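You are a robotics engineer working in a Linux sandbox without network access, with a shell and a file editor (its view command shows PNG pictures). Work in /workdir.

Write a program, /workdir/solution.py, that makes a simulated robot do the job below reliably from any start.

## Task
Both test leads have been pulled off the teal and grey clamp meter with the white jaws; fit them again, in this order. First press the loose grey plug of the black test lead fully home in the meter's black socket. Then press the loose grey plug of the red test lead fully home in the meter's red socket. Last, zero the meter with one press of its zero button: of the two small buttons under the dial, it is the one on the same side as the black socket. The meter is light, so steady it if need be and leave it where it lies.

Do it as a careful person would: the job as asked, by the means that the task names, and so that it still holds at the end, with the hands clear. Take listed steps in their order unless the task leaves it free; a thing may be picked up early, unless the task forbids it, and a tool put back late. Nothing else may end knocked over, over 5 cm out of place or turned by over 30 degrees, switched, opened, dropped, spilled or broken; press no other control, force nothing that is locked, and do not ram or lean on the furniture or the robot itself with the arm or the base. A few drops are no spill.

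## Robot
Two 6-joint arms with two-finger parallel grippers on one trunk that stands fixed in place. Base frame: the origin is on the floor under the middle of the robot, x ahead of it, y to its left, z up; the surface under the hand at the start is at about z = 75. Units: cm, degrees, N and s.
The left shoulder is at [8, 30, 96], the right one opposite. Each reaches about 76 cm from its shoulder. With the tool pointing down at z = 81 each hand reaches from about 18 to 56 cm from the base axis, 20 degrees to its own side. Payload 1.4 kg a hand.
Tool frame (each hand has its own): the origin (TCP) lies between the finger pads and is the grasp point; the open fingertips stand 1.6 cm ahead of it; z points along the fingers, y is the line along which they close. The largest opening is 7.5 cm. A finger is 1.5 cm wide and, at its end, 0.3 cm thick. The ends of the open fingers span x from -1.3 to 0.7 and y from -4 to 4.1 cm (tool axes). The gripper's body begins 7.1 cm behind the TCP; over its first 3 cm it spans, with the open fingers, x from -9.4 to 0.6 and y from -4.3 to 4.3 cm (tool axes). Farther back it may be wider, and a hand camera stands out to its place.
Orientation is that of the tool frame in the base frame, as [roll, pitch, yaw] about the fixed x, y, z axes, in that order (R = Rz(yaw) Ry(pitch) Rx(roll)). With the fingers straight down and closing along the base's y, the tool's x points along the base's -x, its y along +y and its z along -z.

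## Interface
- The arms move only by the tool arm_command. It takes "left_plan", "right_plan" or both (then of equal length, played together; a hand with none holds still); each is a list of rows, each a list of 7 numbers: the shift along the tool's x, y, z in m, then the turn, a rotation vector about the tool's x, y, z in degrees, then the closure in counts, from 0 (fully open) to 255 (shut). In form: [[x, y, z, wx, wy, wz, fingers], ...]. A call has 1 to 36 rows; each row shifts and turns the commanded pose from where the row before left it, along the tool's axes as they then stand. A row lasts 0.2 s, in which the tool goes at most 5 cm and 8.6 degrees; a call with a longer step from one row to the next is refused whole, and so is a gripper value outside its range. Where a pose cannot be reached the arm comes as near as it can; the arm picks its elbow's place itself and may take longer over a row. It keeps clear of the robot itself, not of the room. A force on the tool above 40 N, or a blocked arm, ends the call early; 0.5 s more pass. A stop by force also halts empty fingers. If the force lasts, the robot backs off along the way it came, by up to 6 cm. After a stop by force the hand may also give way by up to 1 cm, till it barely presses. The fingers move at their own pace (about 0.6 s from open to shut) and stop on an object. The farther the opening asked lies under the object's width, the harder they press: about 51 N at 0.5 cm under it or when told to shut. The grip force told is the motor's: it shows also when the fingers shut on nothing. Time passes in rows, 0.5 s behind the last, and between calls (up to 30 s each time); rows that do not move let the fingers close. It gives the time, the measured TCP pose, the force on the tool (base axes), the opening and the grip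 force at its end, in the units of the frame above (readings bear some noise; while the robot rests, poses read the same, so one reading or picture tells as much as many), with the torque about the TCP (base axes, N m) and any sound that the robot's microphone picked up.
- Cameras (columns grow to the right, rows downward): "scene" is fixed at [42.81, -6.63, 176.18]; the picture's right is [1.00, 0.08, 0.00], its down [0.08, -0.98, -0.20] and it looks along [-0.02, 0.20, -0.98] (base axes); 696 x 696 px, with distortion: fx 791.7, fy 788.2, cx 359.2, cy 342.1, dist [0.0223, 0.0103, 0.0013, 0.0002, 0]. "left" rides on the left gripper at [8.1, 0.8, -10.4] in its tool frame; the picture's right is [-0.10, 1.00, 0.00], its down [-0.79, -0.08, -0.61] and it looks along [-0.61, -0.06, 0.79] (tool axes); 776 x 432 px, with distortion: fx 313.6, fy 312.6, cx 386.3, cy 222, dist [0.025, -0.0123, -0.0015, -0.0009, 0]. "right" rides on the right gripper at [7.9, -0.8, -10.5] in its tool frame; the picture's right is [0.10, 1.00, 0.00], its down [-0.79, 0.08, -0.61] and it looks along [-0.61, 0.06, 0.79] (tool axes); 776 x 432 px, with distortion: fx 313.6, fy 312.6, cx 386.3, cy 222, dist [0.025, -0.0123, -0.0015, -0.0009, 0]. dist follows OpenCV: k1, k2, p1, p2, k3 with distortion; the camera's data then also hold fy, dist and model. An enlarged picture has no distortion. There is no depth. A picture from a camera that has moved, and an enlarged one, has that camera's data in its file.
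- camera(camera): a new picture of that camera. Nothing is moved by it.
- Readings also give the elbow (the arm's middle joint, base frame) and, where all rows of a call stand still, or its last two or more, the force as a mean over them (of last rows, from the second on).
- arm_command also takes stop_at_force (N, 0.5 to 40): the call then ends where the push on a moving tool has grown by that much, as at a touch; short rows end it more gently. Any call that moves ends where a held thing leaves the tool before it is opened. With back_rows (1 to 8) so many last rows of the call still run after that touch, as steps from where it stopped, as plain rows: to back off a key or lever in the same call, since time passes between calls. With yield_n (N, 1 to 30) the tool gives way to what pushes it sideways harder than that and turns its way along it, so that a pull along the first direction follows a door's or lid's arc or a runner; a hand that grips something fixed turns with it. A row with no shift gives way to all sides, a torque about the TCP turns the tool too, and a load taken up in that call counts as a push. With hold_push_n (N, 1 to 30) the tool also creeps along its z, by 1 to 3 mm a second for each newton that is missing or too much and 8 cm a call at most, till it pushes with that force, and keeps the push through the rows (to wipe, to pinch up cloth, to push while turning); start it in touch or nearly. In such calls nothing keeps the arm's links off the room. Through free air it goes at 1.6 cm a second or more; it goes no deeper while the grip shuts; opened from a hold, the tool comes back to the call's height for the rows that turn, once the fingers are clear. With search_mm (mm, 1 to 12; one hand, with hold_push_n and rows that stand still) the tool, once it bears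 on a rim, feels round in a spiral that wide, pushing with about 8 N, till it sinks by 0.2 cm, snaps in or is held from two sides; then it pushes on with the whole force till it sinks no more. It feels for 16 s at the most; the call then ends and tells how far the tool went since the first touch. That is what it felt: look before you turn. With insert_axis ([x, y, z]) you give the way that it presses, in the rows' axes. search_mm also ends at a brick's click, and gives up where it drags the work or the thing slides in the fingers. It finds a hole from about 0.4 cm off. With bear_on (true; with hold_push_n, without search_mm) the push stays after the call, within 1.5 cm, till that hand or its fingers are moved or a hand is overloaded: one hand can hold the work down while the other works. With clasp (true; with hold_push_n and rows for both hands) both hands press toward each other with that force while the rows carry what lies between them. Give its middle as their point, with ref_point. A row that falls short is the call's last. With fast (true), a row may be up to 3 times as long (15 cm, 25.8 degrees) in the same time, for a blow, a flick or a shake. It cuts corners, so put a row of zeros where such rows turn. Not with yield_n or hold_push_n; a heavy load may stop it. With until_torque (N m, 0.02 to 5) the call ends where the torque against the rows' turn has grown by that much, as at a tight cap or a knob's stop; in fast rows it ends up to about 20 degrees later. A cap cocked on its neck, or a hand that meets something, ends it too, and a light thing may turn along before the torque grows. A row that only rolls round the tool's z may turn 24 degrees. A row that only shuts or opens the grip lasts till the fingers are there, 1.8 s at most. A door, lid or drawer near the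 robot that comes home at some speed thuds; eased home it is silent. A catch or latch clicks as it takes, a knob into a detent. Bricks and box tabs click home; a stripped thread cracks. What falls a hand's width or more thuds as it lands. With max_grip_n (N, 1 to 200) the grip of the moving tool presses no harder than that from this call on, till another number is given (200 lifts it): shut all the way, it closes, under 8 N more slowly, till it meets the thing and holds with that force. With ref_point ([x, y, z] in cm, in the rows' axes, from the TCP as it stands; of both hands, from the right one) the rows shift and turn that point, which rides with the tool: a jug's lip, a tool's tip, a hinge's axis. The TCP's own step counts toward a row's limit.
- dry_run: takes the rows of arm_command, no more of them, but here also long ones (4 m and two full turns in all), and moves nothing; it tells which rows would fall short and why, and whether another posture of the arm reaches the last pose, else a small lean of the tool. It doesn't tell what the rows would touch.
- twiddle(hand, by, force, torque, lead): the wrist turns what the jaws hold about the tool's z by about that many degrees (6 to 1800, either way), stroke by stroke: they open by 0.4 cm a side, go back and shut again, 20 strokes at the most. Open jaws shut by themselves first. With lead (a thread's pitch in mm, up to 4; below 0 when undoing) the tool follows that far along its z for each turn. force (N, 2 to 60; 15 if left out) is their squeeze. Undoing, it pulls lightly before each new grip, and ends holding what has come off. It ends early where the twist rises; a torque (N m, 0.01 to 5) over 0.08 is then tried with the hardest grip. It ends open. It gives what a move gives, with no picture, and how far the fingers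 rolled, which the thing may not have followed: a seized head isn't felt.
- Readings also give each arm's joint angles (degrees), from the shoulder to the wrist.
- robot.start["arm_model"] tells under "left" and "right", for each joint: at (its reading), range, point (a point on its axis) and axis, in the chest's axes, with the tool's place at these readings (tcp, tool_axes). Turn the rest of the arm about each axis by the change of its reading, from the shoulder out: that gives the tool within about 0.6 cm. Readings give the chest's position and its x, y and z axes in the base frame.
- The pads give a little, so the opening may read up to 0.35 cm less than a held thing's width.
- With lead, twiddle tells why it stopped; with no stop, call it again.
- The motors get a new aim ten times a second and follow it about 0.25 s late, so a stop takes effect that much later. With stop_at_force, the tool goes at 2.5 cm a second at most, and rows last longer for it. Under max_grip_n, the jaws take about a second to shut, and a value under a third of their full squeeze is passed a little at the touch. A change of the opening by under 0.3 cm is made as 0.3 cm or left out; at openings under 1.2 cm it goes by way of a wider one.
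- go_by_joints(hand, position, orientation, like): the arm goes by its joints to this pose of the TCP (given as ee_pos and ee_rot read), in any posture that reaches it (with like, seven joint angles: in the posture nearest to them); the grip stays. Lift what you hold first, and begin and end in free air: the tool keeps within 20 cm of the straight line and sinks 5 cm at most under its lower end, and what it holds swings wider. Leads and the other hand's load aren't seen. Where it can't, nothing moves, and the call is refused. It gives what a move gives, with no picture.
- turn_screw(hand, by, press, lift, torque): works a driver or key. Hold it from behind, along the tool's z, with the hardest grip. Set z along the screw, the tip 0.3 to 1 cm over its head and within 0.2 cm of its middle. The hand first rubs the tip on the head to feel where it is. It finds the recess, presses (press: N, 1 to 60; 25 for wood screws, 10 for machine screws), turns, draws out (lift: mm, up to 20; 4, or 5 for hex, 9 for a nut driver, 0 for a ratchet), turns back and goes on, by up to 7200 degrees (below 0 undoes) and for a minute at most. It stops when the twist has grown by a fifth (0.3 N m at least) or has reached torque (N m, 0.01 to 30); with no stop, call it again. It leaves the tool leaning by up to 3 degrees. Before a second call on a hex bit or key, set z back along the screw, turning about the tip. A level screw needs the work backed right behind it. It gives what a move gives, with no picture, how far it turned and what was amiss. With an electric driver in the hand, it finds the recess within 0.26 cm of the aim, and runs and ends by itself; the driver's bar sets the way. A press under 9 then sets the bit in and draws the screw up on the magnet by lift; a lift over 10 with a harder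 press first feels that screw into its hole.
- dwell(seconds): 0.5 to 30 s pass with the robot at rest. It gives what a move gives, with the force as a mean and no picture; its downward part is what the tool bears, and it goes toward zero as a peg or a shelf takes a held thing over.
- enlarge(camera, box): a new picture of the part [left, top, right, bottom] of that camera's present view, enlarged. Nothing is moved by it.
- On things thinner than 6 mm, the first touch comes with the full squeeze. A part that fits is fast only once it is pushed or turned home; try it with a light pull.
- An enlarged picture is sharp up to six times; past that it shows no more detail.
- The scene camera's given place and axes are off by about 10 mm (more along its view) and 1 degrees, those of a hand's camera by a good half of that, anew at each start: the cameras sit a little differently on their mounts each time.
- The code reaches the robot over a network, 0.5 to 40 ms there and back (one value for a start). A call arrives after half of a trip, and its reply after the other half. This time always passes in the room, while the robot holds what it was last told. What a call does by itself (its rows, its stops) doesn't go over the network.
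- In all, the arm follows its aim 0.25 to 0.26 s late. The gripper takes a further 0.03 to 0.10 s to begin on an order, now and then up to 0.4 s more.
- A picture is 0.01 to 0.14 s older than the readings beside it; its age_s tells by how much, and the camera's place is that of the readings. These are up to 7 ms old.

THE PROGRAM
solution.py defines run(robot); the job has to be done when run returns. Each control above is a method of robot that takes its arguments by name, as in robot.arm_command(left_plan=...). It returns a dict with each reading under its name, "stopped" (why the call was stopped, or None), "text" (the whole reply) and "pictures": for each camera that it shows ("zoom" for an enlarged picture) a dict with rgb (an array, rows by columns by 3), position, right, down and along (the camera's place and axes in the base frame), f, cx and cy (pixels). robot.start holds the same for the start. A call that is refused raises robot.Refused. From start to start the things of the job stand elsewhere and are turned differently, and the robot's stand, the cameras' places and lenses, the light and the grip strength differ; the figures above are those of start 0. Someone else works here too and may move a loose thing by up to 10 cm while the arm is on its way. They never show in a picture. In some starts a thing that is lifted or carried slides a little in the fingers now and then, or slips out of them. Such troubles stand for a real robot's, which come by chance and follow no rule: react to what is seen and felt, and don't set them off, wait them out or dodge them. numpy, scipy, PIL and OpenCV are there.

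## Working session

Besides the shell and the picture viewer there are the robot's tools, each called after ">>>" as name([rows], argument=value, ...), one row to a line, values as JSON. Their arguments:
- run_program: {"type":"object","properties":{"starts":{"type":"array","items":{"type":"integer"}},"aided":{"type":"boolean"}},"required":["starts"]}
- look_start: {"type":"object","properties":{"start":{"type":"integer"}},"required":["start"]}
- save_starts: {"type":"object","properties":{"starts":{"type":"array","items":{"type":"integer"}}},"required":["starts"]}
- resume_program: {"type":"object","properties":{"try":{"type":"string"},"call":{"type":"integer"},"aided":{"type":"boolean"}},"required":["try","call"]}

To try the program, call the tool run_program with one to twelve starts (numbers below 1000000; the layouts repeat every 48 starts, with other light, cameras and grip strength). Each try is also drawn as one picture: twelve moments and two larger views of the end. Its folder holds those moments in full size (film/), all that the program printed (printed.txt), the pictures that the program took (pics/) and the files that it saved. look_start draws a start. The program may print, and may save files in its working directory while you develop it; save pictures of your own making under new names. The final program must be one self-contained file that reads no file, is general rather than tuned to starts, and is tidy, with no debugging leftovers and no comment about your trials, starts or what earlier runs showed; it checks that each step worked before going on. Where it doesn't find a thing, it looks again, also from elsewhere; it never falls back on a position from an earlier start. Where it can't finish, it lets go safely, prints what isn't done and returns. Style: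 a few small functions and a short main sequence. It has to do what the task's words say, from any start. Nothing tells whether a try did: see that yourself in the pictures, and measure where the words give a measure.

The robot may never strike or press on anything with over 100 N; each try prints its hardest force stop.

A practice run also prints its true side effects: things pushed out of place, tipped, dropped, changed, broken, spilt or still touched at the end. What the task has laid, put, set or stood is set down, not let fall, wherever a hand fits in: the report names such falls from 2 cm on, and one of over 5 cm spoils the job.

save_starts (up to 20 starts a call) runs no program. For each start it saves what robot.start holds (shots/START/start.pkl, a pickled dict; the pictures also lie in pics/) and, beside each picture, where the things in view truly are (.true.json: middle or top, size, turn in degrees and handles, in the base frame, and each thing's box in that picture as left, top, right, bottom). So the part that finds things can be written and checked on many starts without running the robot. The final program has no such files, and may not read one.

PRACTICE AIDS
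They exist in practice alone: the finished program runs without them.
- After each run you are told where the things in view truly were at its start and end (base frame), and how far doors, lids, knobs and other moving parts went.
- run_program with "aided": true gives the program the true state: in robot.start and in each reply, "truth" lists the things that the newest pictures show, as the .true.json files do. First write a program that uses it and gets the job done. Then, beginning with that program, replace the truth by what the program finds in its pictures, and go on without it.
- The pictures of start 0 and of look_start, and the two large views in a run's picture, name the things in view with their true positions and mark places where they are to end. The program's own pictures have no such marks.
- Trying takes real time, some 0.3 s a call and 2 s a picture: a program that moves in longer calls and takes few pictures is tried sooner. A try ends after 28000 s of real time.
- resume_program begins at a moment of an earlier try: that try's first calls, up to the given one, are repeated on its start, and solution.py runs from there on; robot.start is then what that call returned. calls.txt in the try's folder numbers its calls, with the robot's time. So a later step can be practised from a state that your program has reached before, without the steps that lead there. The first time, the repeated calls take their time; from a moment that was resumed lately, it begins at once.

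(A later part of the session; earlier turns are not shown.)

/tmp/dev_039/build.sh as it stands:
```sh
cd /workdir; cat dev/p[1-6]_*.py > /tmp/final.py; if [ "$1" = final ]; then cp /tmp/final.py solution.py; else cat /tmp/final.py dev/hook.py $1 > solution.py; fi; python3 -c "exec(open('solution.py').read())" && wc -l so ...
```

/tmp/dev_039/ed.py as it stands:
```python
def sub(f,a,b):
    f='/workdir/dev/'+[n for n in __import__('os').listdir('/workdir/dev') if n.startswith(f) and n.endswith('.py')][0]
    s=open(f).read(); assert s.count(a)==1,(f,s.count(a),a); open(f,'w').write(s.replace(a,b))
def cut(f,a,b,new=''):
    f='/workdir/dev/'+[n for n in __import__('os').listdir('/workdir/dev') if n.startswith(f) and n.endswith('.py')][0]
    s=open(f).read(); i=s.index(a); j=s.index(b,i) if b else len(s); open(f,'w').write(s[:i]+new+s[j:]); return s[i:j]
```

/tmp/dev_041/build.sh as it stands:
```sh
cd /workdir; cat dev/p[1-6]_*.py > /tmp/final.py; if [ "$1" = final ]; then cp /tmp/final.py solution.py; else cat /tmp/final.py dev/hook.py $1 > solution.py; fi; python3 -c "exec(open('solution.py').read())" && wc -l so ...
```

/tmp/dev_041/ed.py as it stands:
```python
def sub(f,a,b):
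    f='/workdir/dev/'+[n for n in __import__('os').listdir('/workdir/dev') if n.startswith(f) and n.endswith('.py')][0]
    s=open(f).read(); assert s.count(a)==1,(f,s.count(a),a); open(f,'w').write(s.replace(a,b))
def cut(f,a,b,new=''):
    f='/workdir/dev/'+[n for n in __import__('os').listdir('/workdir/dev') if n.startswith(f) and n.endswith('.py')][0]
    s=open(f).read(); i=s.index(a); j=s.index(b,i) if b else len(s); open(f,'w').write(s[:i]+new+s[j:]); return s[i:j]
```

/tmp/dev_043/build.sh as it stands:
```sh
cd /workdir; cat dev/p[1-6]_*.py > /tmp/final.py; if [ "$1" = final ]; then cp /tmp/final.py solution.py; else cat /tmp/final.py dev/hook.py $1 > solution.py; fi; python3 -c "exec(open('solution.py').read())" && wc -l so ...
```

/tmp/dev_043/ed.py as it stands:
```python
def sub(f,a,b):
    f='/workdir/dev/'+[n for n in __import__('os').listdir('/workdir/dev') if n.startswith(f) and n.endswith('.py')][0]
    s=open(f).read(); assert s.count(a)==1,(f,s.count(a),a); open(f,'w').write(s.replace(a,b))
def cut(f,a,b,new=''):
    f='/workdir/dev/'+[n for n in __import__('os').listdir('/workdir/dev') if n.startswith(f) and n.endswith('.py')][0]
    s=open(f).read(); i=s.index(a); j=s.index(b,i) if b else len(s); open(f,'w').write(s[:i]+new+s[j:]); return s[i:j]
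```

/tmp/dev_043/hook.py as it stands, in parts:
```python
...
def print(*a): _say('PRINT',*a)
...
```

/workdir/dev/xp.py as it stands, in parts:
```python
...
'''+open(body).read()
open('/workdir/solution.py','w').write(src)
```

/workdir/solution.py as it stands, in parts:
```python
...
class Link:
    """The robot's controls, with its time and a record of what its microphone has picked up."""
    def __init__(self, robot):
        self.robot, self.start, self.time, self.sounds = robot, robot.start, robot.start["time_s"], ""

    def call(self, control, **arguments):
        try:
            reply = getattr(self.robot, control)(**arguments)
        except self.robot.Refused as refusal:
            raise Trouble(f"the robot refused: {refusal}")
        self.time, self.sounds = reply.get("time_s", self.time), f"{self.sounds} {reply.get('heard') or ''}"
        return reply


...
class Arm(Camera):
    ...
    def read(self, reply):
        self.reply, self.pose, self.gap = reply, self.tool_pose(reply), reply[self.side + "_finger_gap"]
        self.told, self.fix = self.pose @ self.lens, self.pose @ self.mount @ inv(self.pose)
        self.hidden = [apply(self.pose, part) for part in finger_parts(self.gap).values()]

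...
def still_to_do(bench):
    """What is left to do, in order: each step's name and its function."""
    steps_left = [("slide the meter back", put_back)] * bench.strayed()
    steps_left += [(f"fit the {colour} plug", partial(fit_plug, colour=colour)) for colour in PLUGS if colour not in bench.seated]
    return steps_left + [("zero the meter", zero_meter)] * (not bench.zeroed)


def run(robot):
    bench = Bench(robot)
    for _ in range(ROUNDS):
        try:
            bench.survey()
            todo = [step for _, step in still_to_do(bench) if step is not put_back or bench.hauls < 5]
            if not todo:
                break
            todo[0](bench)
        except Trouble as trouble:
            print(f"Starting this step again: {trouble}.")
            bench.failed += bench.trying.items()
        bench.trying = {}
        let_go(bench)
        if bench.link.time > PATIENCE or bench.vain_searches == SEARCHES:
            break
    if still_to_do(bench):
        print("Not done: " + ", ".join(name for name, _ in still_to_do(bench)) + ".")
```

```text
truly, at the start (base frame, cm): black meter plug middle [30.1, 21.7, 76.4], turned -76.0 degrees; clamp meter middle [56.9, 0.2, 76.6], turned -105.0 degrees; red meter plug middle [28.3, 1.5, 75.8], turned -118.0 degrees; meter zero button middle [50.9, 2.9, 78.4], slid to -0.0 (shut 0.0, open 0.1); needle point three middle [39.6, -33.0, 78.8], turned to 0.2 degrees (shut 0.0, open -6.0); needle point two middle [40.9, -33.2, 78.8], turned to 0.2 degrees (shut 0.0, open -6.0); needle point one middle [41.9, -33.2, 78.8], turned to 0.2 degrees (shut 0.0, open -6.0); circuit board middle [38.6, -26.6, 78.6], turned 177.0 degrees; probe needle four middle [37.2, -35.4, 78.9], slid to 0.0 (shut 0.0, open 1.2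); board holder middle [38.6, -26.6, 77.9], turned 177.0 degrees; needle post three middle [38.9, -35.8, 78.7], turned to 0.0 degrees (shut 0.0, open 25.0); needle post two middle [40.4, -36.0, 78.7], turned to 0.1 degrees (shut 0.0, open 25.0); needle post four middle [37.4, -35.7, 78.7], turned to 0.0 degrees (shut 0.0, open 25.0); probe station middle [37.8, -30.5, 76.4], turned 176.0 degrees; needle post one middle [41.8, -36.2, 78.7], turned to 0.0 degrees (shut 0.0, open 9.0); needle post five middle [35.9, -35.5, 78.7], turned to 0.0 degrees (shut 0.0, open 25.0)
truly, at the end (base frame, cm): black meter plug middle [46.3, 4.2, 80.0], turned 133.0 degrees; clamp meter middle [56.8, 0.1, 76.6], turned -105.0 degrees; red meter plug middle [46.5, -0.3, 79.4], turned -77.0 degrees; meter zero button middle [50.9, 2.8, 78.4], slid to -0.0 (shut 0.0, open 0.1); probe needle seven middle [31.8, -39.1, 78.9], slid to 0.0 (shut 0.0, open 1.2); probe needle six middle [33.3, -39.5, 79.0], slid to 0.0 (shut 0.0, open 1.2); probe needle five middle [34.2, -39.4, 78.9], slid to 0.0 (shut 0.0, open 1.2); probe needle three middle [37.0, -40.6, 79.0], slid to 0.0 (shut 0.0, open 0.4); needle post seven middle [33.1, -35.4, 78.7], turned to 0.0 degrees (shut 0.0, open 25.0); test lead clip middle [38.6, -41.4, 79.7], turned 176.0 degrees; needle post six middle [34.5, -35.5, 78.7], turned to 0.0 degrees (shut 0.0, open 25.0); red test lead middle [30.2, -52.5, 75.9]; probe needle two middle [38.8, -40.6, 79.0], slid to 0.0 (shut 0.0, open 0.4); needle post five middle [35.9, -35.5, 78.7], turned to 0.0 degrees (shut 0.0, open 25.0); probe needle four middle [37.2, -35.4, 78.9], slid to 0.0 (shut 0.0, open 1.2); needle post four middle [37.4, -35.7, 78.7], turned to 0.0 degrees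 (shut 0.0, open 25.0)
truly, parts that move: meter zero button slides from 0 (shut) to 1 (open) mm: -0 at the start, -0 to 1 on the way, -0 at the end; needle point three turns from 0 (shut) to -6 (open) degrees: 0.2 at the start, 0.2 to 0.2 on the way, 0.2 at the end; needle point two turns from 0 (shut) to -6 (open) degrees: 0.2 at the start, 0.2 to 0.2 on the way, 0.2 at the end; needle point one turns from 0 (shut) to -6 (open) degrees: 0.2 at the start, 0.2 to 0.2 on the way, 0.2 at the end; probe needle four slides from 0 (shut) to 12 (open) mm: 0 at the start, 0 to 0 on the way, 0 at the end; needle post three turns from 0 (shut) to 25 (open) degrees: 0 at the start, 0 to 0 on the way, 0 at the end; needle post two turns from 0 (shut) to 25 (open) degrees: 0.1 at the start, 0.1 to 0.1 on the way, 0.1 at the end; needle post four turns from 0 (shut) to 25 (open) degrees: 0 at the start, 0 to 0 on the way, 0 at the end

start 343: the program ran to its end; ended at 294 s after 162 calls; force stops 0; side effects: none; picture: runs/045_start343/film.png
truly, at the start (base frame, cm): black meter plug middle [38.4, -0.1, 76.4], turned -151.0 degrees; clamp meter middle [52.0, -8.5, 78.7], turned -172.0 degrees; red meter plug middle [29.9, -8.3, 75.5], turned 96.0 degrees; meter zero button middle [52.1, -1.7, 79.1], slid to -0.0 (shut 0.0, open 0.1); needle post six middle [39.5, -35.5, 78.7], turned to 0.0 degrees (shut 0.0, open 25.0); probe needle four middle [42.2, -35.4, 78.9], slid to 0.0 (shut 0.0, open 1.2); needle post seven middle [38.1, -35.4, 78.7], turned to 0.0 degrees (shut 0.0, open 25.0); needle point three middle [44.6, -33.0, 78.8], turned to 0.2 degrees (shut 0.0, open -6.0); needle post five middle [40.9, -35.5, 78.7], turned to 0.0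 degrees (shut 0.0, open 25.0); circuit board middle [43.6, -26.6, 78.6], turned 177.0 degrees; needle post four middle [42.4, -35.7, 78.7], turned to 0.0 degrees (shut 0.0, open 25.0); probe station middle [42.8, -30.5, 76.4], turned 176.0 degrees; board holder middle [43.6, -26.6, 77.9], turned 177.0 degrees; needle point two middle [45.9, -33.2, 78.8], turned to 0.2 degrees (shut 0.0, open -6.0); needle post three middle [43.9, -35.8, 78.7], turned to 0.0 degrees (shut 0.0, open 25.0); needle point one middle [46.9, -33.2, 78.8], turned to 0.2 degrees (shut 0.0, open -6.0)
truly, at the end (base frame, cm): black meter plug middle [52.8, 2.2, 80.0], turned -23.0 degrees; clamp meter middle [51.8, -8.2, 78.7], turned -172.0 degrees; red meter plug middle [47.4, 1.5, 79.3], turned -144.0 degrees; meter zero button middle [52.0, -1.5, 79.1], slid to -0.0 (shut 0.0, open 0.1); probe needle seven middle [36.8, -39.1, 78.9], slid to 0.0 (shut 0.0, open 1.2); probe needle six middle [38.3, -39.5, 79.0], slid to 0.0 (shut 0.0, open 1.2); probe needle five middle [39.2, -39.4, 78.9], slid to 0.0 (shut 0.0, open 1.2); red test lead middle [35.2, -52.5, 75.9]; needle post seven middle [38.1, -35.4, 78.7], turned to 0.0 degrees (shut 0.0, open 25.0); probe needle three middle [42.0, -40.6, 79.0], slid to 0.0 (shut 0.0, open 0.4); needle post six middle [39.5, -35.5, 78.7], turned to 0.0 degrees (shut 0.0, open 25.0); test lead clip middle [43.6, -41.4, 79.7], turned 176.0 degrees; needle post five middle [40.9, -35.5, 78.7], turned to 0.0 degrees (shut 0.0, open 25.0); probe needle two middle [43.8, -40.6, 79.0], slid to 0.0 (shut 0.0, open 0.4); crocodile clip lever middle [41.7, -44.0, 75.7], turned to -0.0 degrees (shut 0.0, open 20.0); probe needle four middle [42.2, -35.4,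 78.9], slid to 0.0 (shut 0.0, open 1.2)
truly, parts that move: meter zero button slides from 0 (shut) to 1 (open) mm: -0 at the start, -0 to 0.8 on the way, -0 at the end; needle post six turns from 0 (shut) to 25 (open) degrees: 0 at the start, 0 to 0 on the way, 0 at the end; probe needle four slides from 0 (shut) to 12 (open) mm: 0 at the start, 0 to 0 on the way, 0 at the end; needle post seven turns from 0 (shut) to 25 (open) degrees: 0 at the start, 0 to 0 on the way, 0 at the end; needle point three turns from 0 (shut) to -6 (open) degrees: 0.2 at the start, 0.2 to 0.2 on the way, 0.2 at the end; needle post five turns from 0 (shut) to 25 (open) degrees: 0 at the start, 0 to 0 on the way, 0 at the end; needle post four turns from 0 (shut) to 25 (open) degrees: 0 at the start, 0 to 0 on the way, 0 at the end; needle point two turns from 0 (shut) to -6 (open) degrees: 0.2 at the start, 0.2 to 0.2 on the way, 0.2 at the end

start 344: the program ran to its end; ended at 248 s after 170 calls; force stops 0; side effects: none; picture: runs/045_start344/film.png
truly, at the start (base frame, cm): black meter plug middle [39.7, -10.0, 76.4], turned -50.0 degrees; clamp meter middle [56.4, -10.2, 76.5], turned -114.0 degrees; red meter plug middle [31.6, -12.1, 75.8], turned -51.0 degrees; meter zero button middle [51.0, -6.5, 78.1], slid to -0.0 (shut 0.0, open 0.1); red hook-up wire middle [46.8, -28.6, 78.2]; blue hook-up wire middle [46.3, -28.4, 77.9]; circuit board middle [43.6, -36.6, 78.6], turned 177.0 degrees; black hook-up wire middle [47.0, -28.7, 78.0]; red test probe middle [38.1, -28.0, 75.6], turned -87.0 degrees; black test probe middle [41.0, -26.7, 75.6], turned -85.0 degrees; board holder middle [43.6, -36.6, 77.9], turned 177.0 degrees; orange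 hook-up wire middle [47.5, -28.8, 77.7]; teal hook-up wire middle [47.8, -28.9, 77.4]; probe station middle [42.8, -40.5, 76.4], turned 176.0 degrees; needle point three middle [44.6, -43.0, 78.8], turned to 0.2 degrees (shut 0.0, open -6.0); ribbon cable middle [52.2, -27.6, 77.0], turned to 0.3 degrees (shut 0.0, open 80.0)
truly, at the end (base frame, cm): black meter plug middle [48.0, -3.7, 79.7], turned 58.0 degrees; clamp meter middle [56.4, -10.1, 76.5], turned -115.0 degrees; red meter plug middle [46.1, -8.7, 79.0], turned -88.0 degrees; meter zero button middle [51.0, -6.4, 78.1], slid to -0.0 (shut 0.0, open 0.1); probe needle seven middle [36.8, -49.1, 78.9], slid to 0.0 (shut 0.0, open 1.2); needle post seven middle [38.1, -45.4, 78.7], turned to 0.0 degrees (shut 0.0, open 25.0); probe needle six middle [38.3, -49.5, 79.0], slid to 0.0 (shut 0.0, open 1.2); probe needle five middle [39.2, -49.4, 78.9], slid to 0.0 (shut 0.0, open 1.2); needle post six middle [39.5, -45.5, 78.7], turned to 0.0 degrees (shut 0.0, open 25.0); needle post five middle [40.9, -45.5, 78.7], turned to 0.0 degrees (shut 0.0, open 25.0); probe needle four middle [42.2, -45.4, 78.9], slid to 0.0 (shut 0.0, open 1.2); probe needle three middle [42.0, -50.6, 79.0], slid to -0.0 (shut 0.0, open 0.4); needle post four middle [42.4, -45.7, 78.7], turned to 0.0 degrees (shut 0.0, open 25.0); test lead clip middle [43.6, -51.4, 79.7], turned 176.0 degrees; needle post three middle [43.9, -45.8, 78.7], turned to -0.0 degrees (shut 0.0, open 25.0); probe needle two middle [43.8, -50.6, 79.0], slid to 0.01 (shut 0.0, open 0.4)
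truly, parts that move: meter zero button slides from 0 (shut) to 1 (open) mm: -0 at the start, -0 to 0.6 on the way, -0 at the end; needle point three turns from 0 (shut) to -6 (open) degrees: 0.2 at the start, 0.2 to 0.2 on the way, 0.2 at the end; ribbon cable turns from 0 (shut) to 80 (open) degrees: 0.3 at the start, -6.5 to 0.3 on the way, -6.5 at the end; meter hold button slides from 0 (shut) to 1 (open) mm: -0 at the start, -0 to -0 on the way, -0 at the end; meter dial turns from 0 (shut) to 105 (open) degrees: 35 at the start, 35 to 35 on the way, 35 at the end; probe needle seven slides from 0 (shut) to 12 (open) mm: 0 at the start, 0 to 0 on the way, 0 at the end; needle post seven turns from 0 (shut) to 25 (open) degrees: 0 at the start, 0 to 0 on the way, 0 at the end; probe needle six slides from 0 (shut) to 12 (open) mm: 0 at the start, 0 to 0 on the way, 0 at the end

start 345: the program ran to its end; ended at 296 s after 185 calls; force stops 0; side effects: none; picture: runs/045_start345/film.png
truly, at the start (base frame, cm): black meter plug middle [49.1, -2.0, 76.3], turned 113.0 degrees; clamp meter middle [71.3, -4.8, 76.5], turned -77.0 degrees; red meter plug middle [37.8, -8.7, 75.7], turned -126.0 degrees; meter zero button middle [64.8, -5.2, 78.1], slid to -0.0 (shut 0.0, open 0.1); circuit board middle [48.6, -31.6, 78.6], turned 177.0 degrees; board holder middle [48.6, -31.6, 77.9], turned 177.0 degrees; needle post seven middle [43.1, -40.4, 78.7], turned to 0.0 degrees (shut 0.0, open 25.0); red test probe middle [43.1, -23.0, 75.6], turned -87.0 degrees; probe station middle [47.8, -35.5, 76.4], turned 176.0 degrees; needle post six middle [44.5, -40.5, 78.7], turned to 0.0 degrees (shut 0.0, open 25.0); needle post five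 middle [45.9, -40.5, 78.7], turned to 0.0 degrees (shut 0.0, open 25.0); probe needle four middle [47.2, -40.4, 78.9], slid to 0.0 (shut 0.0, open 1.2); needle point three middle [49.6, -38.0, 78.8], turned to 0.2 degrees (shut 0.0, open -6.0); black test probe middle [46.0, -21.7, 75.6], turned -85.0 degrees; needle post four middle [47.4, -40.7, 78.7], turned to 0.0 degrees (shut 0.0, open 25.0); needle point two middle [50.9, -38.2, 78.8], turned to 0.2 degrees (shut 0.0, open -6.0)
truly, at the end (base frame, cm): black meter plug middle [59.7, -6.6, 79.7], turned 175.0 degrees; clamp meter middle [70.9, -4.9, 76.5], turned -77.0 degrees; red meter plug middle [59.8, -9.1, 79.0], turned -127.0 degrees; meter zero button middle [64.4, -5.3, 78.1], slid to -0.0 (shut 0.0, open 0.1); probe needle seven middle [41.8, -44.1, 78.9], slid to 0.0 (shut 0.0, open 1.2); probe needle six middle [43.3, -44.5, 79.0], slid to 0.0 (shut 0.0, open 1.2); needle post seven middle [43.1, -40.4, 78.7], turned to 0.0 degrees (shut 0.0, open 25.0); probe needle five middle [44.2, -44.4, 78.9], slid to 0.0 (shut 0.0, open 1.2); needle post six middle [44.5, -40.5, 78.7], turned to 0.0 degrees (shut 0.0, open 25.0); needle post five middle [45.9, -40.5, 78.7], turned to 0.0 degrees (shut 0.0, open 25.0); red test lead middle [40.2, -57.5, 75.9]; probe needle three middle [47.0, -45.6, 79.0], slid to 0.0 (shut 0.0, open 0.4); probe needle four middle [47.2, -40.4, 78.9], slid to 0.0 (shut 0.0, open 1.2); needle post four middle [47.4, -40.7, 78.7], turned to 0.0 degrees (shut 0.0, open 25.0); test lead clip middle [48.6, -46.4, 79.7], turned 176.0 degrees; probe needle two middle [48.8, -45.6, 79.0], slid to 0.0 (shut 0.0, open 0.4)
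truly, parts that move: meter zero button slides from 0 (shut) to 1 (open) mm: -0 at the start, -0 to 0.3 on the way, -0 at the end; needle post seven turns from 0 (shut) to 25 (open) degrees: 0 at the start, 0 to 0 on the way, 0 at the end; needle post six turns from 0 (shut) to 25 (open) degrees: 0 at the start, 0 to 0 on the way, 0 at the end; needle post five turns from 0 (shut) to 25 (open) degrees: 0 at the start, 0 to 0 on the way, 0 at the end; probe needle four slides from 0 (shut) to 12 (open) mm: 0 at the start, 0 to 0 on the way, 0 at the end; needle point three turns from 0 (shut) to -6 (open) degrees: 0.2 at the start, 0.2 to 0.2 on the way, 0.2 at the end; needle post four turns from 0 (shut) to 25 (open) degrees: 0 at the start, 0 to 0 on the way, 0 at the end; needle point two turns from 0 (shut) to -6 (open) degrees: 0.2 at the start, 0.2 to 0.2 on the way, 0.2 at the end

start 346: the program ran to its end; ended at 849 s after 485 calls; force stops 0; side effects: none; picture: runs/045_start346/film.png
truly, at the start (base frame, cm): black meter plug middle [43.4, 20.8, 76.3], turned 123.0 degrees; clamp meter middle [54.5, 1.4, 76.5], turned 90.0 degrees; red meter plug middle [38.3, 4.4, 75.6], turned 109.0 degrees; meter zero button middle [60.9, 0.3, 78.1], slid to -0.0 (shut 0.0, open 0.1); needle post six middle [39.5, -35.5, 78.7], turned to 0.0 degrees (shut 0.0, open 25.0); probe needle four middle [42.2, -35.4, 78.9], slid to 0.0 (shut 0.0, open 1.2); needle post seven middle [38.1, -35.4, 78.7], turned to 0.0 degrees (shut 0.0, open 25.0); needle post five middle [40.9, -35.5, 78.7], turned to 0.0 degrees (shut 0.0, open 25.0); needle point three middle [44.6, -33.0, 78.8], turned to 0.2 degrees (shut 0.0, open -6.0); needle post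 four middle [42.4, -35.7, 78.7], turned to 0.0 degrees (shut 0.0, open 25.0); circuit board middle [43.6, -26.6, 78.6], turned 177.0 degrees; needle point two middle [45.9, -33.2, 78.8], turned to 0.2 degrees (shut 0.0, open -6.0); probe station middle [42.8, -30.5, 76.4], turned 176.0 degrees; needle post three middle [43.9, -35.8, 78.7], turned to 0.0 degrees (shut 0.0, open 25.0); board holder middle [43.6, -26.6, 77.9], turned 177.0 degrees; needle point one middle [46.9, -33.2, 78.8], turned to 0.2 degrees (shut 0.0, open -6.0)
truly, at the end (base frame, cm): black meter plug middle [64.4, 0.1, 79.7], turned -67.0 degrees; clamp meter middle [53.5, 2.0, 76.5], turned 90.0 degrees; red meter plug middle [65.2, 3.0, 79.0], turned 21.0 degrees; meter zero button middle [59.9, 0.9, 78.1], slid to -0.0 (shut 0.0, open 0.1); probe needle seven middle [36.8, -39.1, 78.9], slid to 0.0 (shut 0.0, open 1.2); probe needle six middle [38.3, -39.5, 79.0], slid to 0.0 (shut 0.0, open 1.2); probe needle five middle [39.2, -39.4, 78.9], slid to 0.0 (shut 0.0, open 1.2); needle post seven middle [38.1, -35.4, 78.7], turned to 0.0 degrees (shut 0.0, open 25.0); red test lead middle [35.2, -52.5, 75.9]; needle post six middle [39.5, -35.5, 78.7], turned to 0.0 degrees (shut 0.0, open 25.0); probe needle three middle [42.0, -40.6, 79.0], slid to 0.0 (shut 0.0, open 0.4); test lead clip middle [43.6, -41.4, 79.7], turned 176.0 degrees; needle post five middle [40.9, -35.5, 78.7], turned to 0.0 degrees (shut 0.0, open 25.0); probe needle two middle [43.8, -40.6, 79.0], slid to 0.0 (shut 0.0, open 0.4); probe needle four middle [42.2, -35.4, 78.9], slid to 0.0 (shut 0.0, open 1.2); crocodile clip lever middle [41.7, -44.0, 75.7], turned to -0.0 degrees (shut 0.0, open 20.0)
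truly, parts that move: meter zero button slides from 0 (shut) to 1 (open) mm: -0 at the start, -0 to 0.6 on the way, -0 at the end; needle post six turns from 0 (shut) to 25 (open) degrees: 0 at the start, 0 to 0 on the way, 0 at the end; probe needle four slides from 0 (shut) to 12 (open) mm: 0 at the start, 0 to 0 on the way, 0 at the end; needle post seven turns from 0 (shut) to 25 (open) degrees: 0 at the start, 0 to 0 on the way, 0 at the end; needle post five turns from 0 (shut) to 25 (open) degrees: 0 at the start, 0 to 0 on the way, 0 at the end; needle point three turns from 0 (shut) to -6 (open) degrees: 0.2 at the start, 0.2 to 0.2 on the way, 0.2 at the end; needle post four turns from 0 (shut) to 25 (open) degrees: 0 at the start, 0 to 0 on the way, 0 at the end; needle point two turns from 0 (shut) to -6 (open) degrees: 0.2 at the start, 0.2 to 0.2 on the way, 0.2 at the end
Lifting the plug again: it does not snap home.
Lifting the plug again: it does not snap home.
Lifting the plug again: it does not snap home.
Starting this step again: the plug is not in yet.
Starting this step again: the hands cannot meet.
Starting this step again: the fingers did not shut on the plug alone.

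start 347: the program ran to its end; ended at 227 s after 148 calls; force stops 0; side effects: none; picture: runs/045_start347/film.png
truly, at the start (base frame, cm): black meter plug middle [48.3, 21.1, 76.4], turned 5.0 degrees; clamp meter middle [67.3, -7.1, 76.8], turned -86.0 degrees; red meter plug middle [40.6, -1.1, 75.8], turned 169.0 degrees; meter zero button middle [60.8, -6.3, 78.3], slid to -0.0 (shut 0.0, open 0.1); circuit board middle [48.6, -31.6, 78.6], turned 177.0 degrees; board holder middle [48.6, -31.6, 77.9], turned 177.0 degrees; needle post seven middle [43.1, -40.4, 78.7], turned to 0.0 degrees (shut 0.0, open 25.0); needle post six middle [44.5, -40.5, 78.7], turned to 0.0 degrees (shut 0.0, open 25.0); probe station middle [47.8, -35.5, 76.4], turned 176.0 degrees; red test probe middle [43.1, -23.0, 75.6], turned -87.0 degrees; needle post five middle [45.9, -40.5, 78.7], turned to 0.0 degrees (shut 0.0, open 25.0); probe needle four middle [47.2, -40.4, 78.9], slid to 0.0 (shut 0.0, open 1.2); needle point three middle [49.6, -38.0, 78.8], turned to 0.2 degrees (shut 0.0, open -6.0); needle post four middle [47.4, -40.7, 78.7], turned to 0.0 degrees (shut 0.0, open 25.0); black test probe middle [46.0, -21.7, 75.6], turned -85.0 degrees; needle point two middle [50.9, -38.2, 78.8], turned to 0.2 degrees (shut 0.0, open -6.0)
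truly, at the end (base frame, cm): black meter plug middle [57.7, -5.0, 79.7], turned 50.0 degrees; clamp meter middle [67.3, -7.0, 76.8], turned -86.0 degrees; red meter plug middle [55.7, -9.1, 79.4], turned -137.0 degrees; meter zero button middle [60.8, -6.2, 78.3], slid to -0.0 (shut 0.0, open 0.1); probe needle seven middle [41.8, -44.1, 78.9], slid to 0.0 (shut 0.0, open 1.2); probe needle six middle [43.3, -44.5, 79.0], slid to 0.0 (shut 0.0, open 1.2); needle post seven middle [43.1, -40.4, 78.7], turned to 0.0 degrees (shut 0.0, open 25.0); probe needle five middle [44.2, -44.4, 78.9], slid to 0.0 (shut 0.0, open 1.2); needle post six middle [44.5, -40.5, 78.7], turned to 0.0 degrees (shut 0.0, open 25.0); needle post five middle [45.9, -40.5, 78.7], turned to 0.0 degrees (shut 0.0, open 25.0); red test lead middle [40.2, -57.5, 75.9]; probe needle three middle [47.0, -45.6, 79.0], slid to 0.0 (shut 0.0, open 0.4); probe needle four middle [47.2, -40.4, 78.9], slid to 0.0 (shut 0.0, open 1.2); needle post four middle [47.4, -40.7, 78.7], turned to 0.0 degrees (shut 0.0, open 25.0); test lead clip middle [48.6, -46.4, 79.7], turned 176.0 degrees; crocodile clip lever middle [46.7, -49.0, 75.7], turned to -0.0 degrees (shut 0.0, open 20.0)
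truly, parts that move: meter zero button slides from 0 (shut) to 1 (open) mm: -0 at the start, -0 to 1 on the way, -0 at the end; needle post seven turns from 0 (shut) to 25 (open) degrees: 0 at the start, 0 to 0 on the way, 0 at the end; needle post six turns from 0 (shut) to 25 (open) degrees: 0 at the start, 0 to 0 on the way, 0 at the end; needle post five turns from 0 (shut) to 25 (open) degrees: 0 at the start, 0 to 0 on the way, 0 at the end; probe needle four slides from 0 (shut) to 12 (open) mm: 0 at the start, 0 to 0 on the way, 0 at the end; needle point three turns from 0 (shut) to -6 (open) degrees: 0.2 at the start, 0.2 to 0.2 on the way, 0.2 at the end; needle post four turns from 0 (shut) to 25 (open) degrees: 0 at the start, 0 to 0 on the way, 0 at the end; needle point two turns from 0 (shut) to -6 (open) degrees: 0.2 at the start, 0.2 to 0.2 on the way, 0.2 at the end
```

```bash
cd /workdir; ls runs/045_start336 runs/045_start336/film; ls runs/045_start336/pics | tail -5; tail -8 runs/045_start336/calls.txt; grep -il click -r runs/045_start336 | head; cat runs/045_start336/pics/$(ls runs/045_start336/pics | grep json | tail -1) | head -c 900
python3 - <<'E'
import numpy as np
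# start: black(x,y,z,turn), red(x,y,z,turn), zero button(x,y,z), meter turn, meter start, meter end
D={336:((54.7,2.0,80.1,50),(52.5,-1.0,79.4,-167),(57.8,.7,78.5),-93),337:((51.9,4.5,79.7,-99),(54.0,4.6,79.0,-52),(50.5,9.2,78.1),16),
338:((47.6,3.2,79.9,58),(44.8,-1.1,79.4,-117),(50.4,.1,78.4),-121),339:((50.3,-4.6,80.1,164),(52.0,-8.4,79.4,-46),(55.1,-4.5,78.4),-92),
340:((46.4,3.4,79.7,137),(47.5,-1.1,79.0,-62),(51.2,2.6,78.1),-96),341:((59.4,-1.4,80.0,126),(59.9,-5.1,79.5,-121),(63.7,-.6,78.4),-66),
342:((46.3,4.2,80.0,133),(46.5,-.3,79.4,-77),(50.9,2.8,78.4),-105),343:((52.8,2.2,80.0,-23),(47.4,1.5,79.3,-144),(52.0,-1.5,79.1),-172),
344:((48.0,-3.7,79.7,58),(46.1,-8.7,79.0,-88),(51.0,-6.4,78.1),-115),345:((59.7,-6.6,79.7,175),(59.8,-9.1,79.0,-127),(64.4,-5.3,78.1),-77),
346:((64.4,.1,79.7,-67),(65.2,3.0,79.0,21),(59.9,.9,78.1),90),347:((57.7,-5.0,79.7,50),(55.7,-9.1,79.4,-137),(60.8,-6.2,78.3),-86)}
u=lambda d:np.array([np.cos(np.radians(d)),np.sin(np.radians(d))])
print()
for s,(b,r,z,t) in D.items():
    ex,ey=u(t+90),u(t+180); o=np.array(z[:2])-3.5*ex-1.1*ey; out=[]
    for p,off,y in ((b,1.35,.99),(r,1.78,-1.21)):
        q=np.array(p[:2])-off*u(p[3])-o; out.append((round(q@ex,2),round(q@ey-y,2),round(p[2]-z[2],1)))
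    print(s,'black off',*out[0],' red off',*out[1])
E
```

```text
runs/045_start336:
calls.txt
film
film.png
pics
printed.txt
solution.py

runs/045_start336/film:
00_0s.png
01_19s.png
02_57s.png
03_80s.png
04_101s.png
05_123s.png
06_182s.png
07_216s.png
08_267s.png
09_323s.png
10_402s.png
11_467s.png
321_zoom.png
323_zoom.json
323_zoom.png
350_zoom.json
350_zoom.png
308 457.4 s arm_command
309 458.2 s arm_command
310 458.9 s arm_command
311 460.5 s arm_command
312 461.3 s arm_command
313 462.8 s arm_command
314 467.2 s arm_command
315 467.4 s enlarge
runs/045_start336/solution.py
{"position": [37.09, 10.8, 175.33], "right": [-0.8685, -0.4956, 0.0], "down": [-0.4924, 0.8628, -0.1143], "along": [0.0566, -0.0992, -0.9934], "f": 3617.5, "cx": 759.8, "cy": 573.7, "age_s": 0.027}
336 black off -0.48 0.17 1.6  red off 0.01 0.83 0.9
337 black off -0.18 -0.51 1.6  red off -0.24 0.88 0.9
338 black off -0.52 -0.02 1.5  red off -0.81 0.17 1.0
339 black off 0.02 -0.48 1.7  red off -0.74 -0.46 1.0
340 black off -0.28 -0.41 1.6  red off -0.79 -0.28 0.9
341 black off -0.47 -0.19 1.6  red off -0.34 0.77 1.1
342 black off -0.16 -0.44 1.6  red off -0.78 -0.25 1.0
343 black off -0.75 0.26 0.9  red off -0.95 -0.26 0.2
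344 black off -0.52 -0.05 1.6  red off -0.78 -0.26 0.9
345 black off -0.09 -0.52 1.6  red off -0.47 0.79 0.9
346 black off -0.47 -0.33 1.6  red off -0.14 0.85 0.9
347 black off -0.45 0.55 1.4  red off -0.41 0.89 1.1
```

```bash
cd /workdir; python3 - <<'E'
import cv2,glob,numpy as np
ims=[]
for s in range(336,348):
    f=sorted(glob.glob(f'runs/045_start{s}/pics/*_zoom.png'))[-1]; im=cv2.resize(cv2.imread(f),(480,480)); cv2.putText(im,str(s),(5,25),0,.9,(0,0,255),2); ims.append(im)
cv2.imwrite('viz/end045.png',np.vstack([np.hstack(ims[i:i+4]) for i in (0,4,8)]))
D={336:((54.7,2.0,80.1,50),(52.5,-1.0,79.4,-167),(57.8,.7,78.5),-93),337:((51.9,4.5,79.7,-99),(54.0,4.6,79.0,-52),(50.5,9.2,78.1),16),
338:((47.6,3.2,79.9,58),(44.8,-1.1,79.4,-117),(50.4,.1,78.4),-121),339:((50.3,-4.6,80.1,164),(52.0,-8.4,79.4,-46),(55.1,-4.5,78.4),-92),
340:((46.4,3.4,79.7,137),(47.5,-1.1,79.0,-62),(51.2,2.6,78.1),-96),341:((59.4,-1.4,80.0,126),(59.9,-5.1,79.5,-121),(63.7,-.6,78.4),-66),
342:((46.3,4.2,80.0,133),(46.5,-.3,79.4,-77),(50.9,2.8,78.4),-105),343:((52.8,2.2,80.0,-23),(47.4,1.5,79.3,-144),(52.0,-1.5,79.1),-172),
344:((48.0,-3.7,79.7,58),(46.1,-8.7,79.0,-88),(51.0,-6.4,78.1),-115),345:((59.7,-6.6,79.7,175),(59.8,-9.1,79.0,-127),(64.4,-5.3,78.1),-77),
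346:((64.4,.1,79.7,-67),(65.2,3.0,79.0,21),(59.9,.9,78.1),90),347:((57.7,-5.0,79.7,50),(55.7,-9.1,79.4,-137),(60.8,-6.2,78.3),-86)}
u=lambda d:np.array([np.cos(np.radians(d)),np.sin(np.radians(d))])
for s,(b,r,z,t) in D.items():
    ex,ey=u(t+90),u(t+180); o=np.array(z[:2])-3.5*ex-1.1*ey; out=[]
    for p,off,dt,y in ((b,1.35,23,.99),(r,1.78,-28,-1.21)):
        q=np.array(p[:2])-off*u(p[3]+dt)-o; out.append((round(q@ex,2),round(q@ey-y,2),round(p[2]-z[2],1)))
    print(s,'black off',*out[0],' red off',*out[1])
E
```

```text
336 black off 0.01 -0.06 1.6  red off 0.04 -0.04 0.9
337 black off -0.05 0.01 1.6  red off -0.12 0.03 0.9
338 black off 0.01 0.07 1.5  red off 0.04 0.02 1.0
339 black off 0.04 0.05 1.7  red off -0.01 -0.0 1.0
340 black off -0.05 0.08 1.6  red off 0.02 0.01 0.9
341 black off 0.02 0.02 1.6  red off -0.04 -0.04 1.1
342 black off 0.03 0.06 1.6  red off 0.05 -0.04 1.0
343 black off -0.24 0.08 0.9  red off -0.11 -0.05 0.2
344 black off 0.01 -0.01 1.6  red off 0.06 -0.07 0.9
345 black off -0.03 0.02 1.6  red off -0.1 0.01 0.9
346 black off -0.03 -0.03 1.6  red off -0.03 -0.01 0.9
347 black off 0.01 0.26 1.4  red off -0.04 0.11 1.1
```

View /workdir/viz/end045.png

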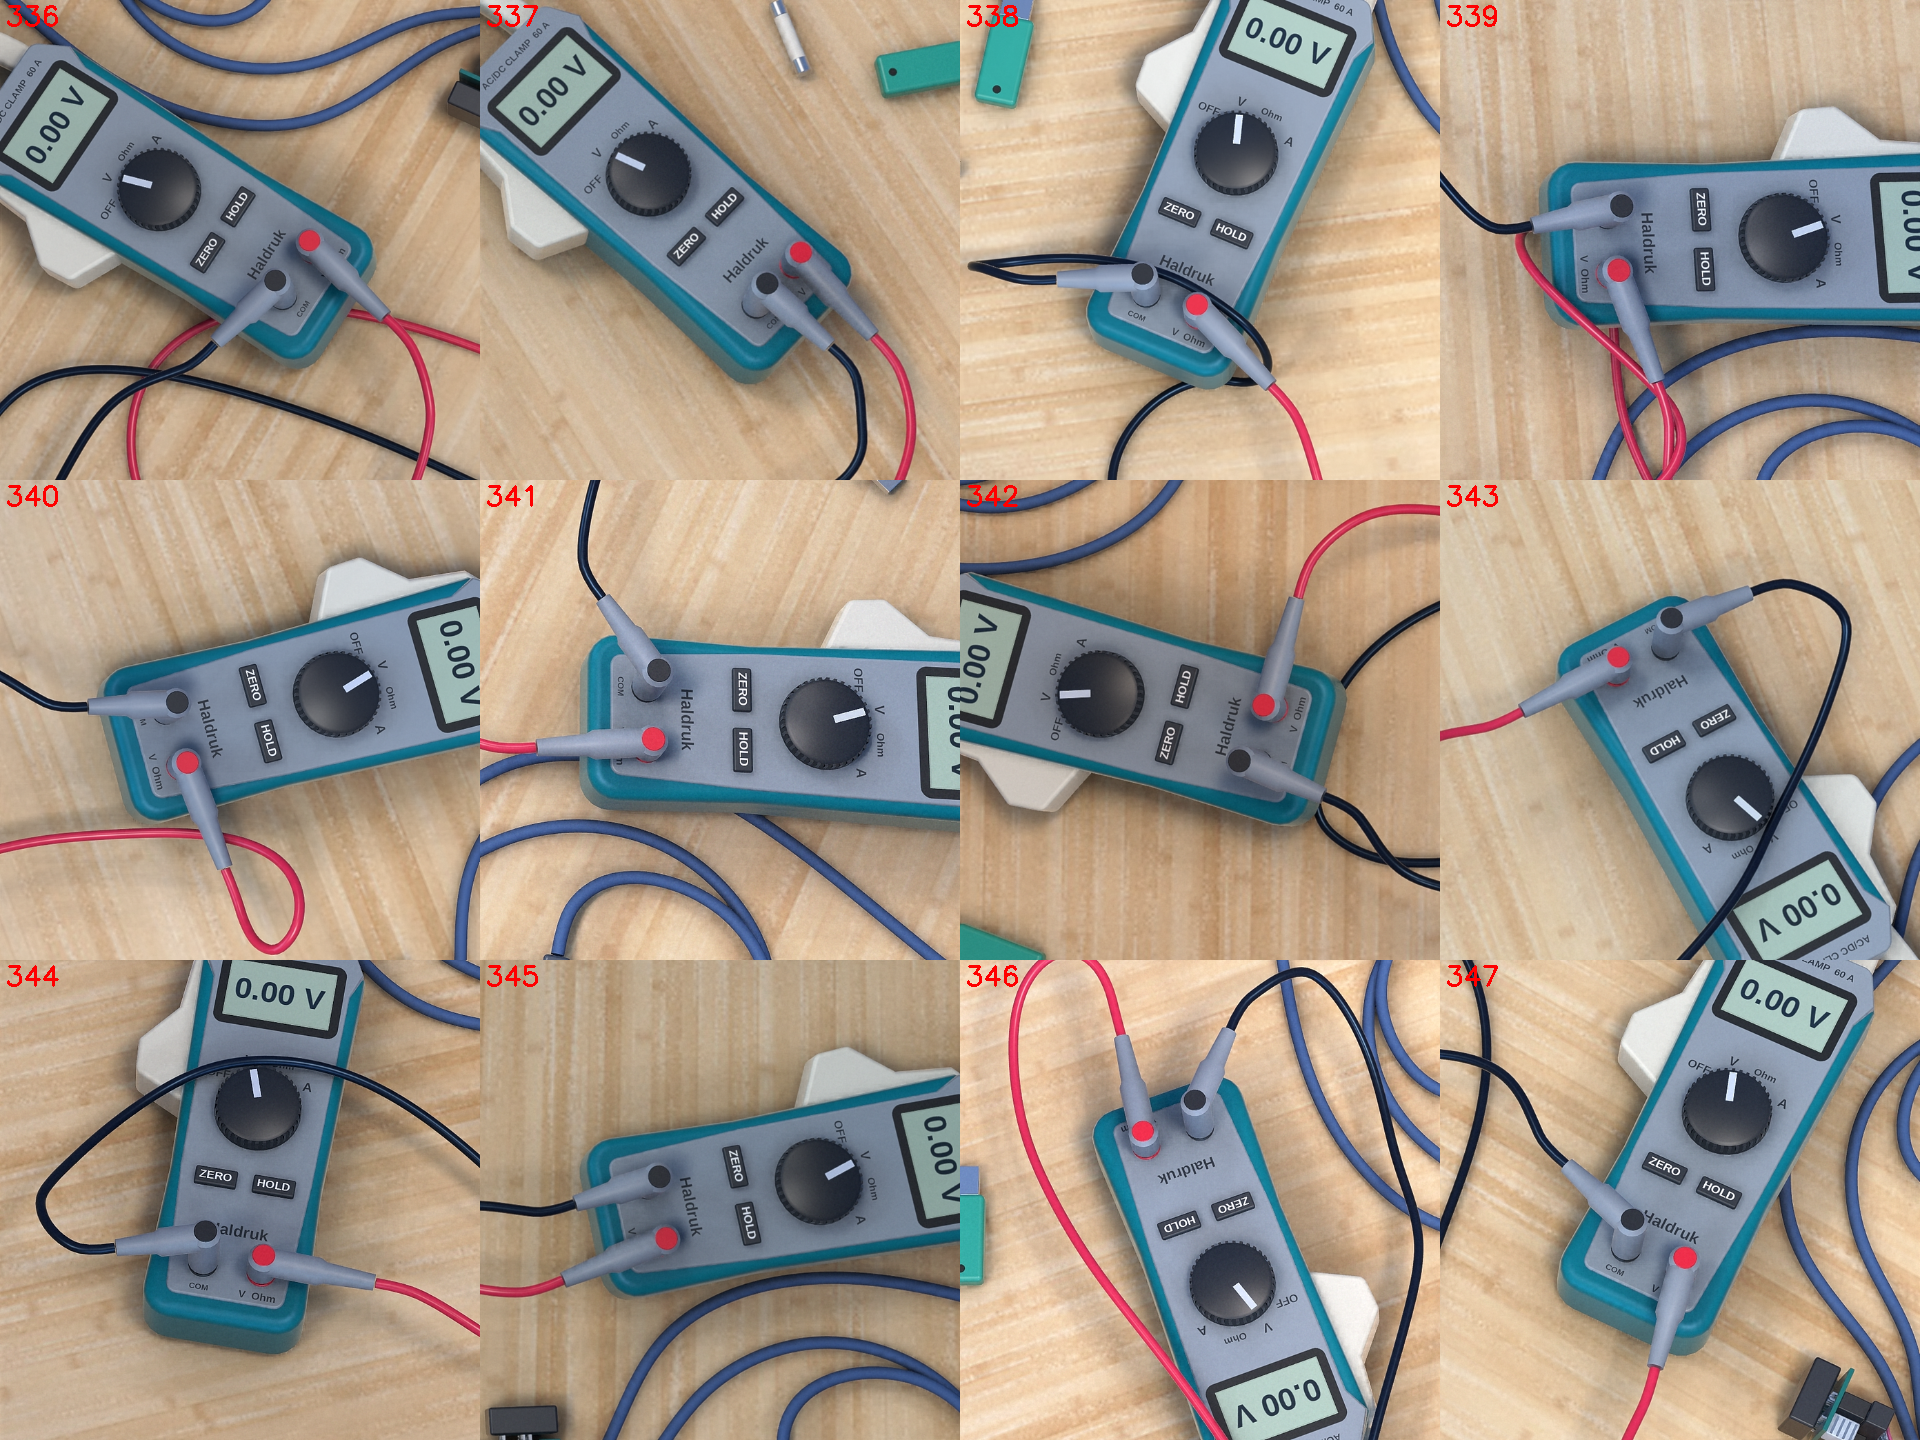

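```bash
cd /workdir; cat > /tmp/e2.py <<'E'
exec(open('/workdir/dev/ed.py').read())
sub('p3_','''        self.robot, self.start, self.time, self.sounds = robot, robot.start, robot.start["time_s"], ""''','''        self.robot, self.start, self.time, self.sounds, self.clicks = robot, robot.start, robot.start["time_s"], "", 0''')
sub('p3_','''        self.time, self.sounds = reply.get("time_s", self.time), f"{self.sounds} {reply.get('heard') or ''}"''','''        heard = str(reply.get("heard") or "")
        self.time, self.sounds, self.clicks = reply.get("time_s", self.time), f"{self.sounds} {heard}", self.clicks + heard.count("click")''')
sub('p6_','''still_to_do(bench)) + ".")''','''still_to_do(bench)) + ".")
    if bench.link.clicks > 1:
        print(f"Not as asked: the meter has clicked {bench.link.clicks} times rather than once.")''')
E
python3 /tmp/e2.py; sh dev/build.sh final; diff /tmp/final_045.py solution.py; cp solution.py /tmp/final_046.py
python3 - <<'E'
exec(open('/workdir/solution.py').read())
class R:
    start={"time_s":0}; Refused=ValueError
    def a(s): return {"heard":"click, click","time_s":1}
    def b(s): return {}
l=Link(R()); l.call("a"); l.call("b"); print(l.clicks,repr(l.sounds),l.time)
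E
```

```text
1755 solution.py
548c548
<         self.robot, self.start, self.time, self.sounds = robot, robot.start, robot.start["time_s"], ""
---
>         self.robot, self.start, self.time, self.sounds, self.clicks = robot, robot.start, robot.start["time_s"], "", 0
555c555,556
<         self.time, self.sounds = reply.get("time_s", self.time), f"{self.sounds} {reply.get('heard') or ''}"
---
>         heard = str(reply.get("heard") or "")
>         self.time, self.sounds, self.clicks = reply.get("time_s", self.time), f"{self.sounds} {heard}", self.clicks + heard.count("click")
1752a1754,1755
>     if bench.link.clicks > 1:
>         print(f"Not as asked: the meter has clicked {bench.link.clicks} times rather than once.")
2 ' click, click ' 1
```

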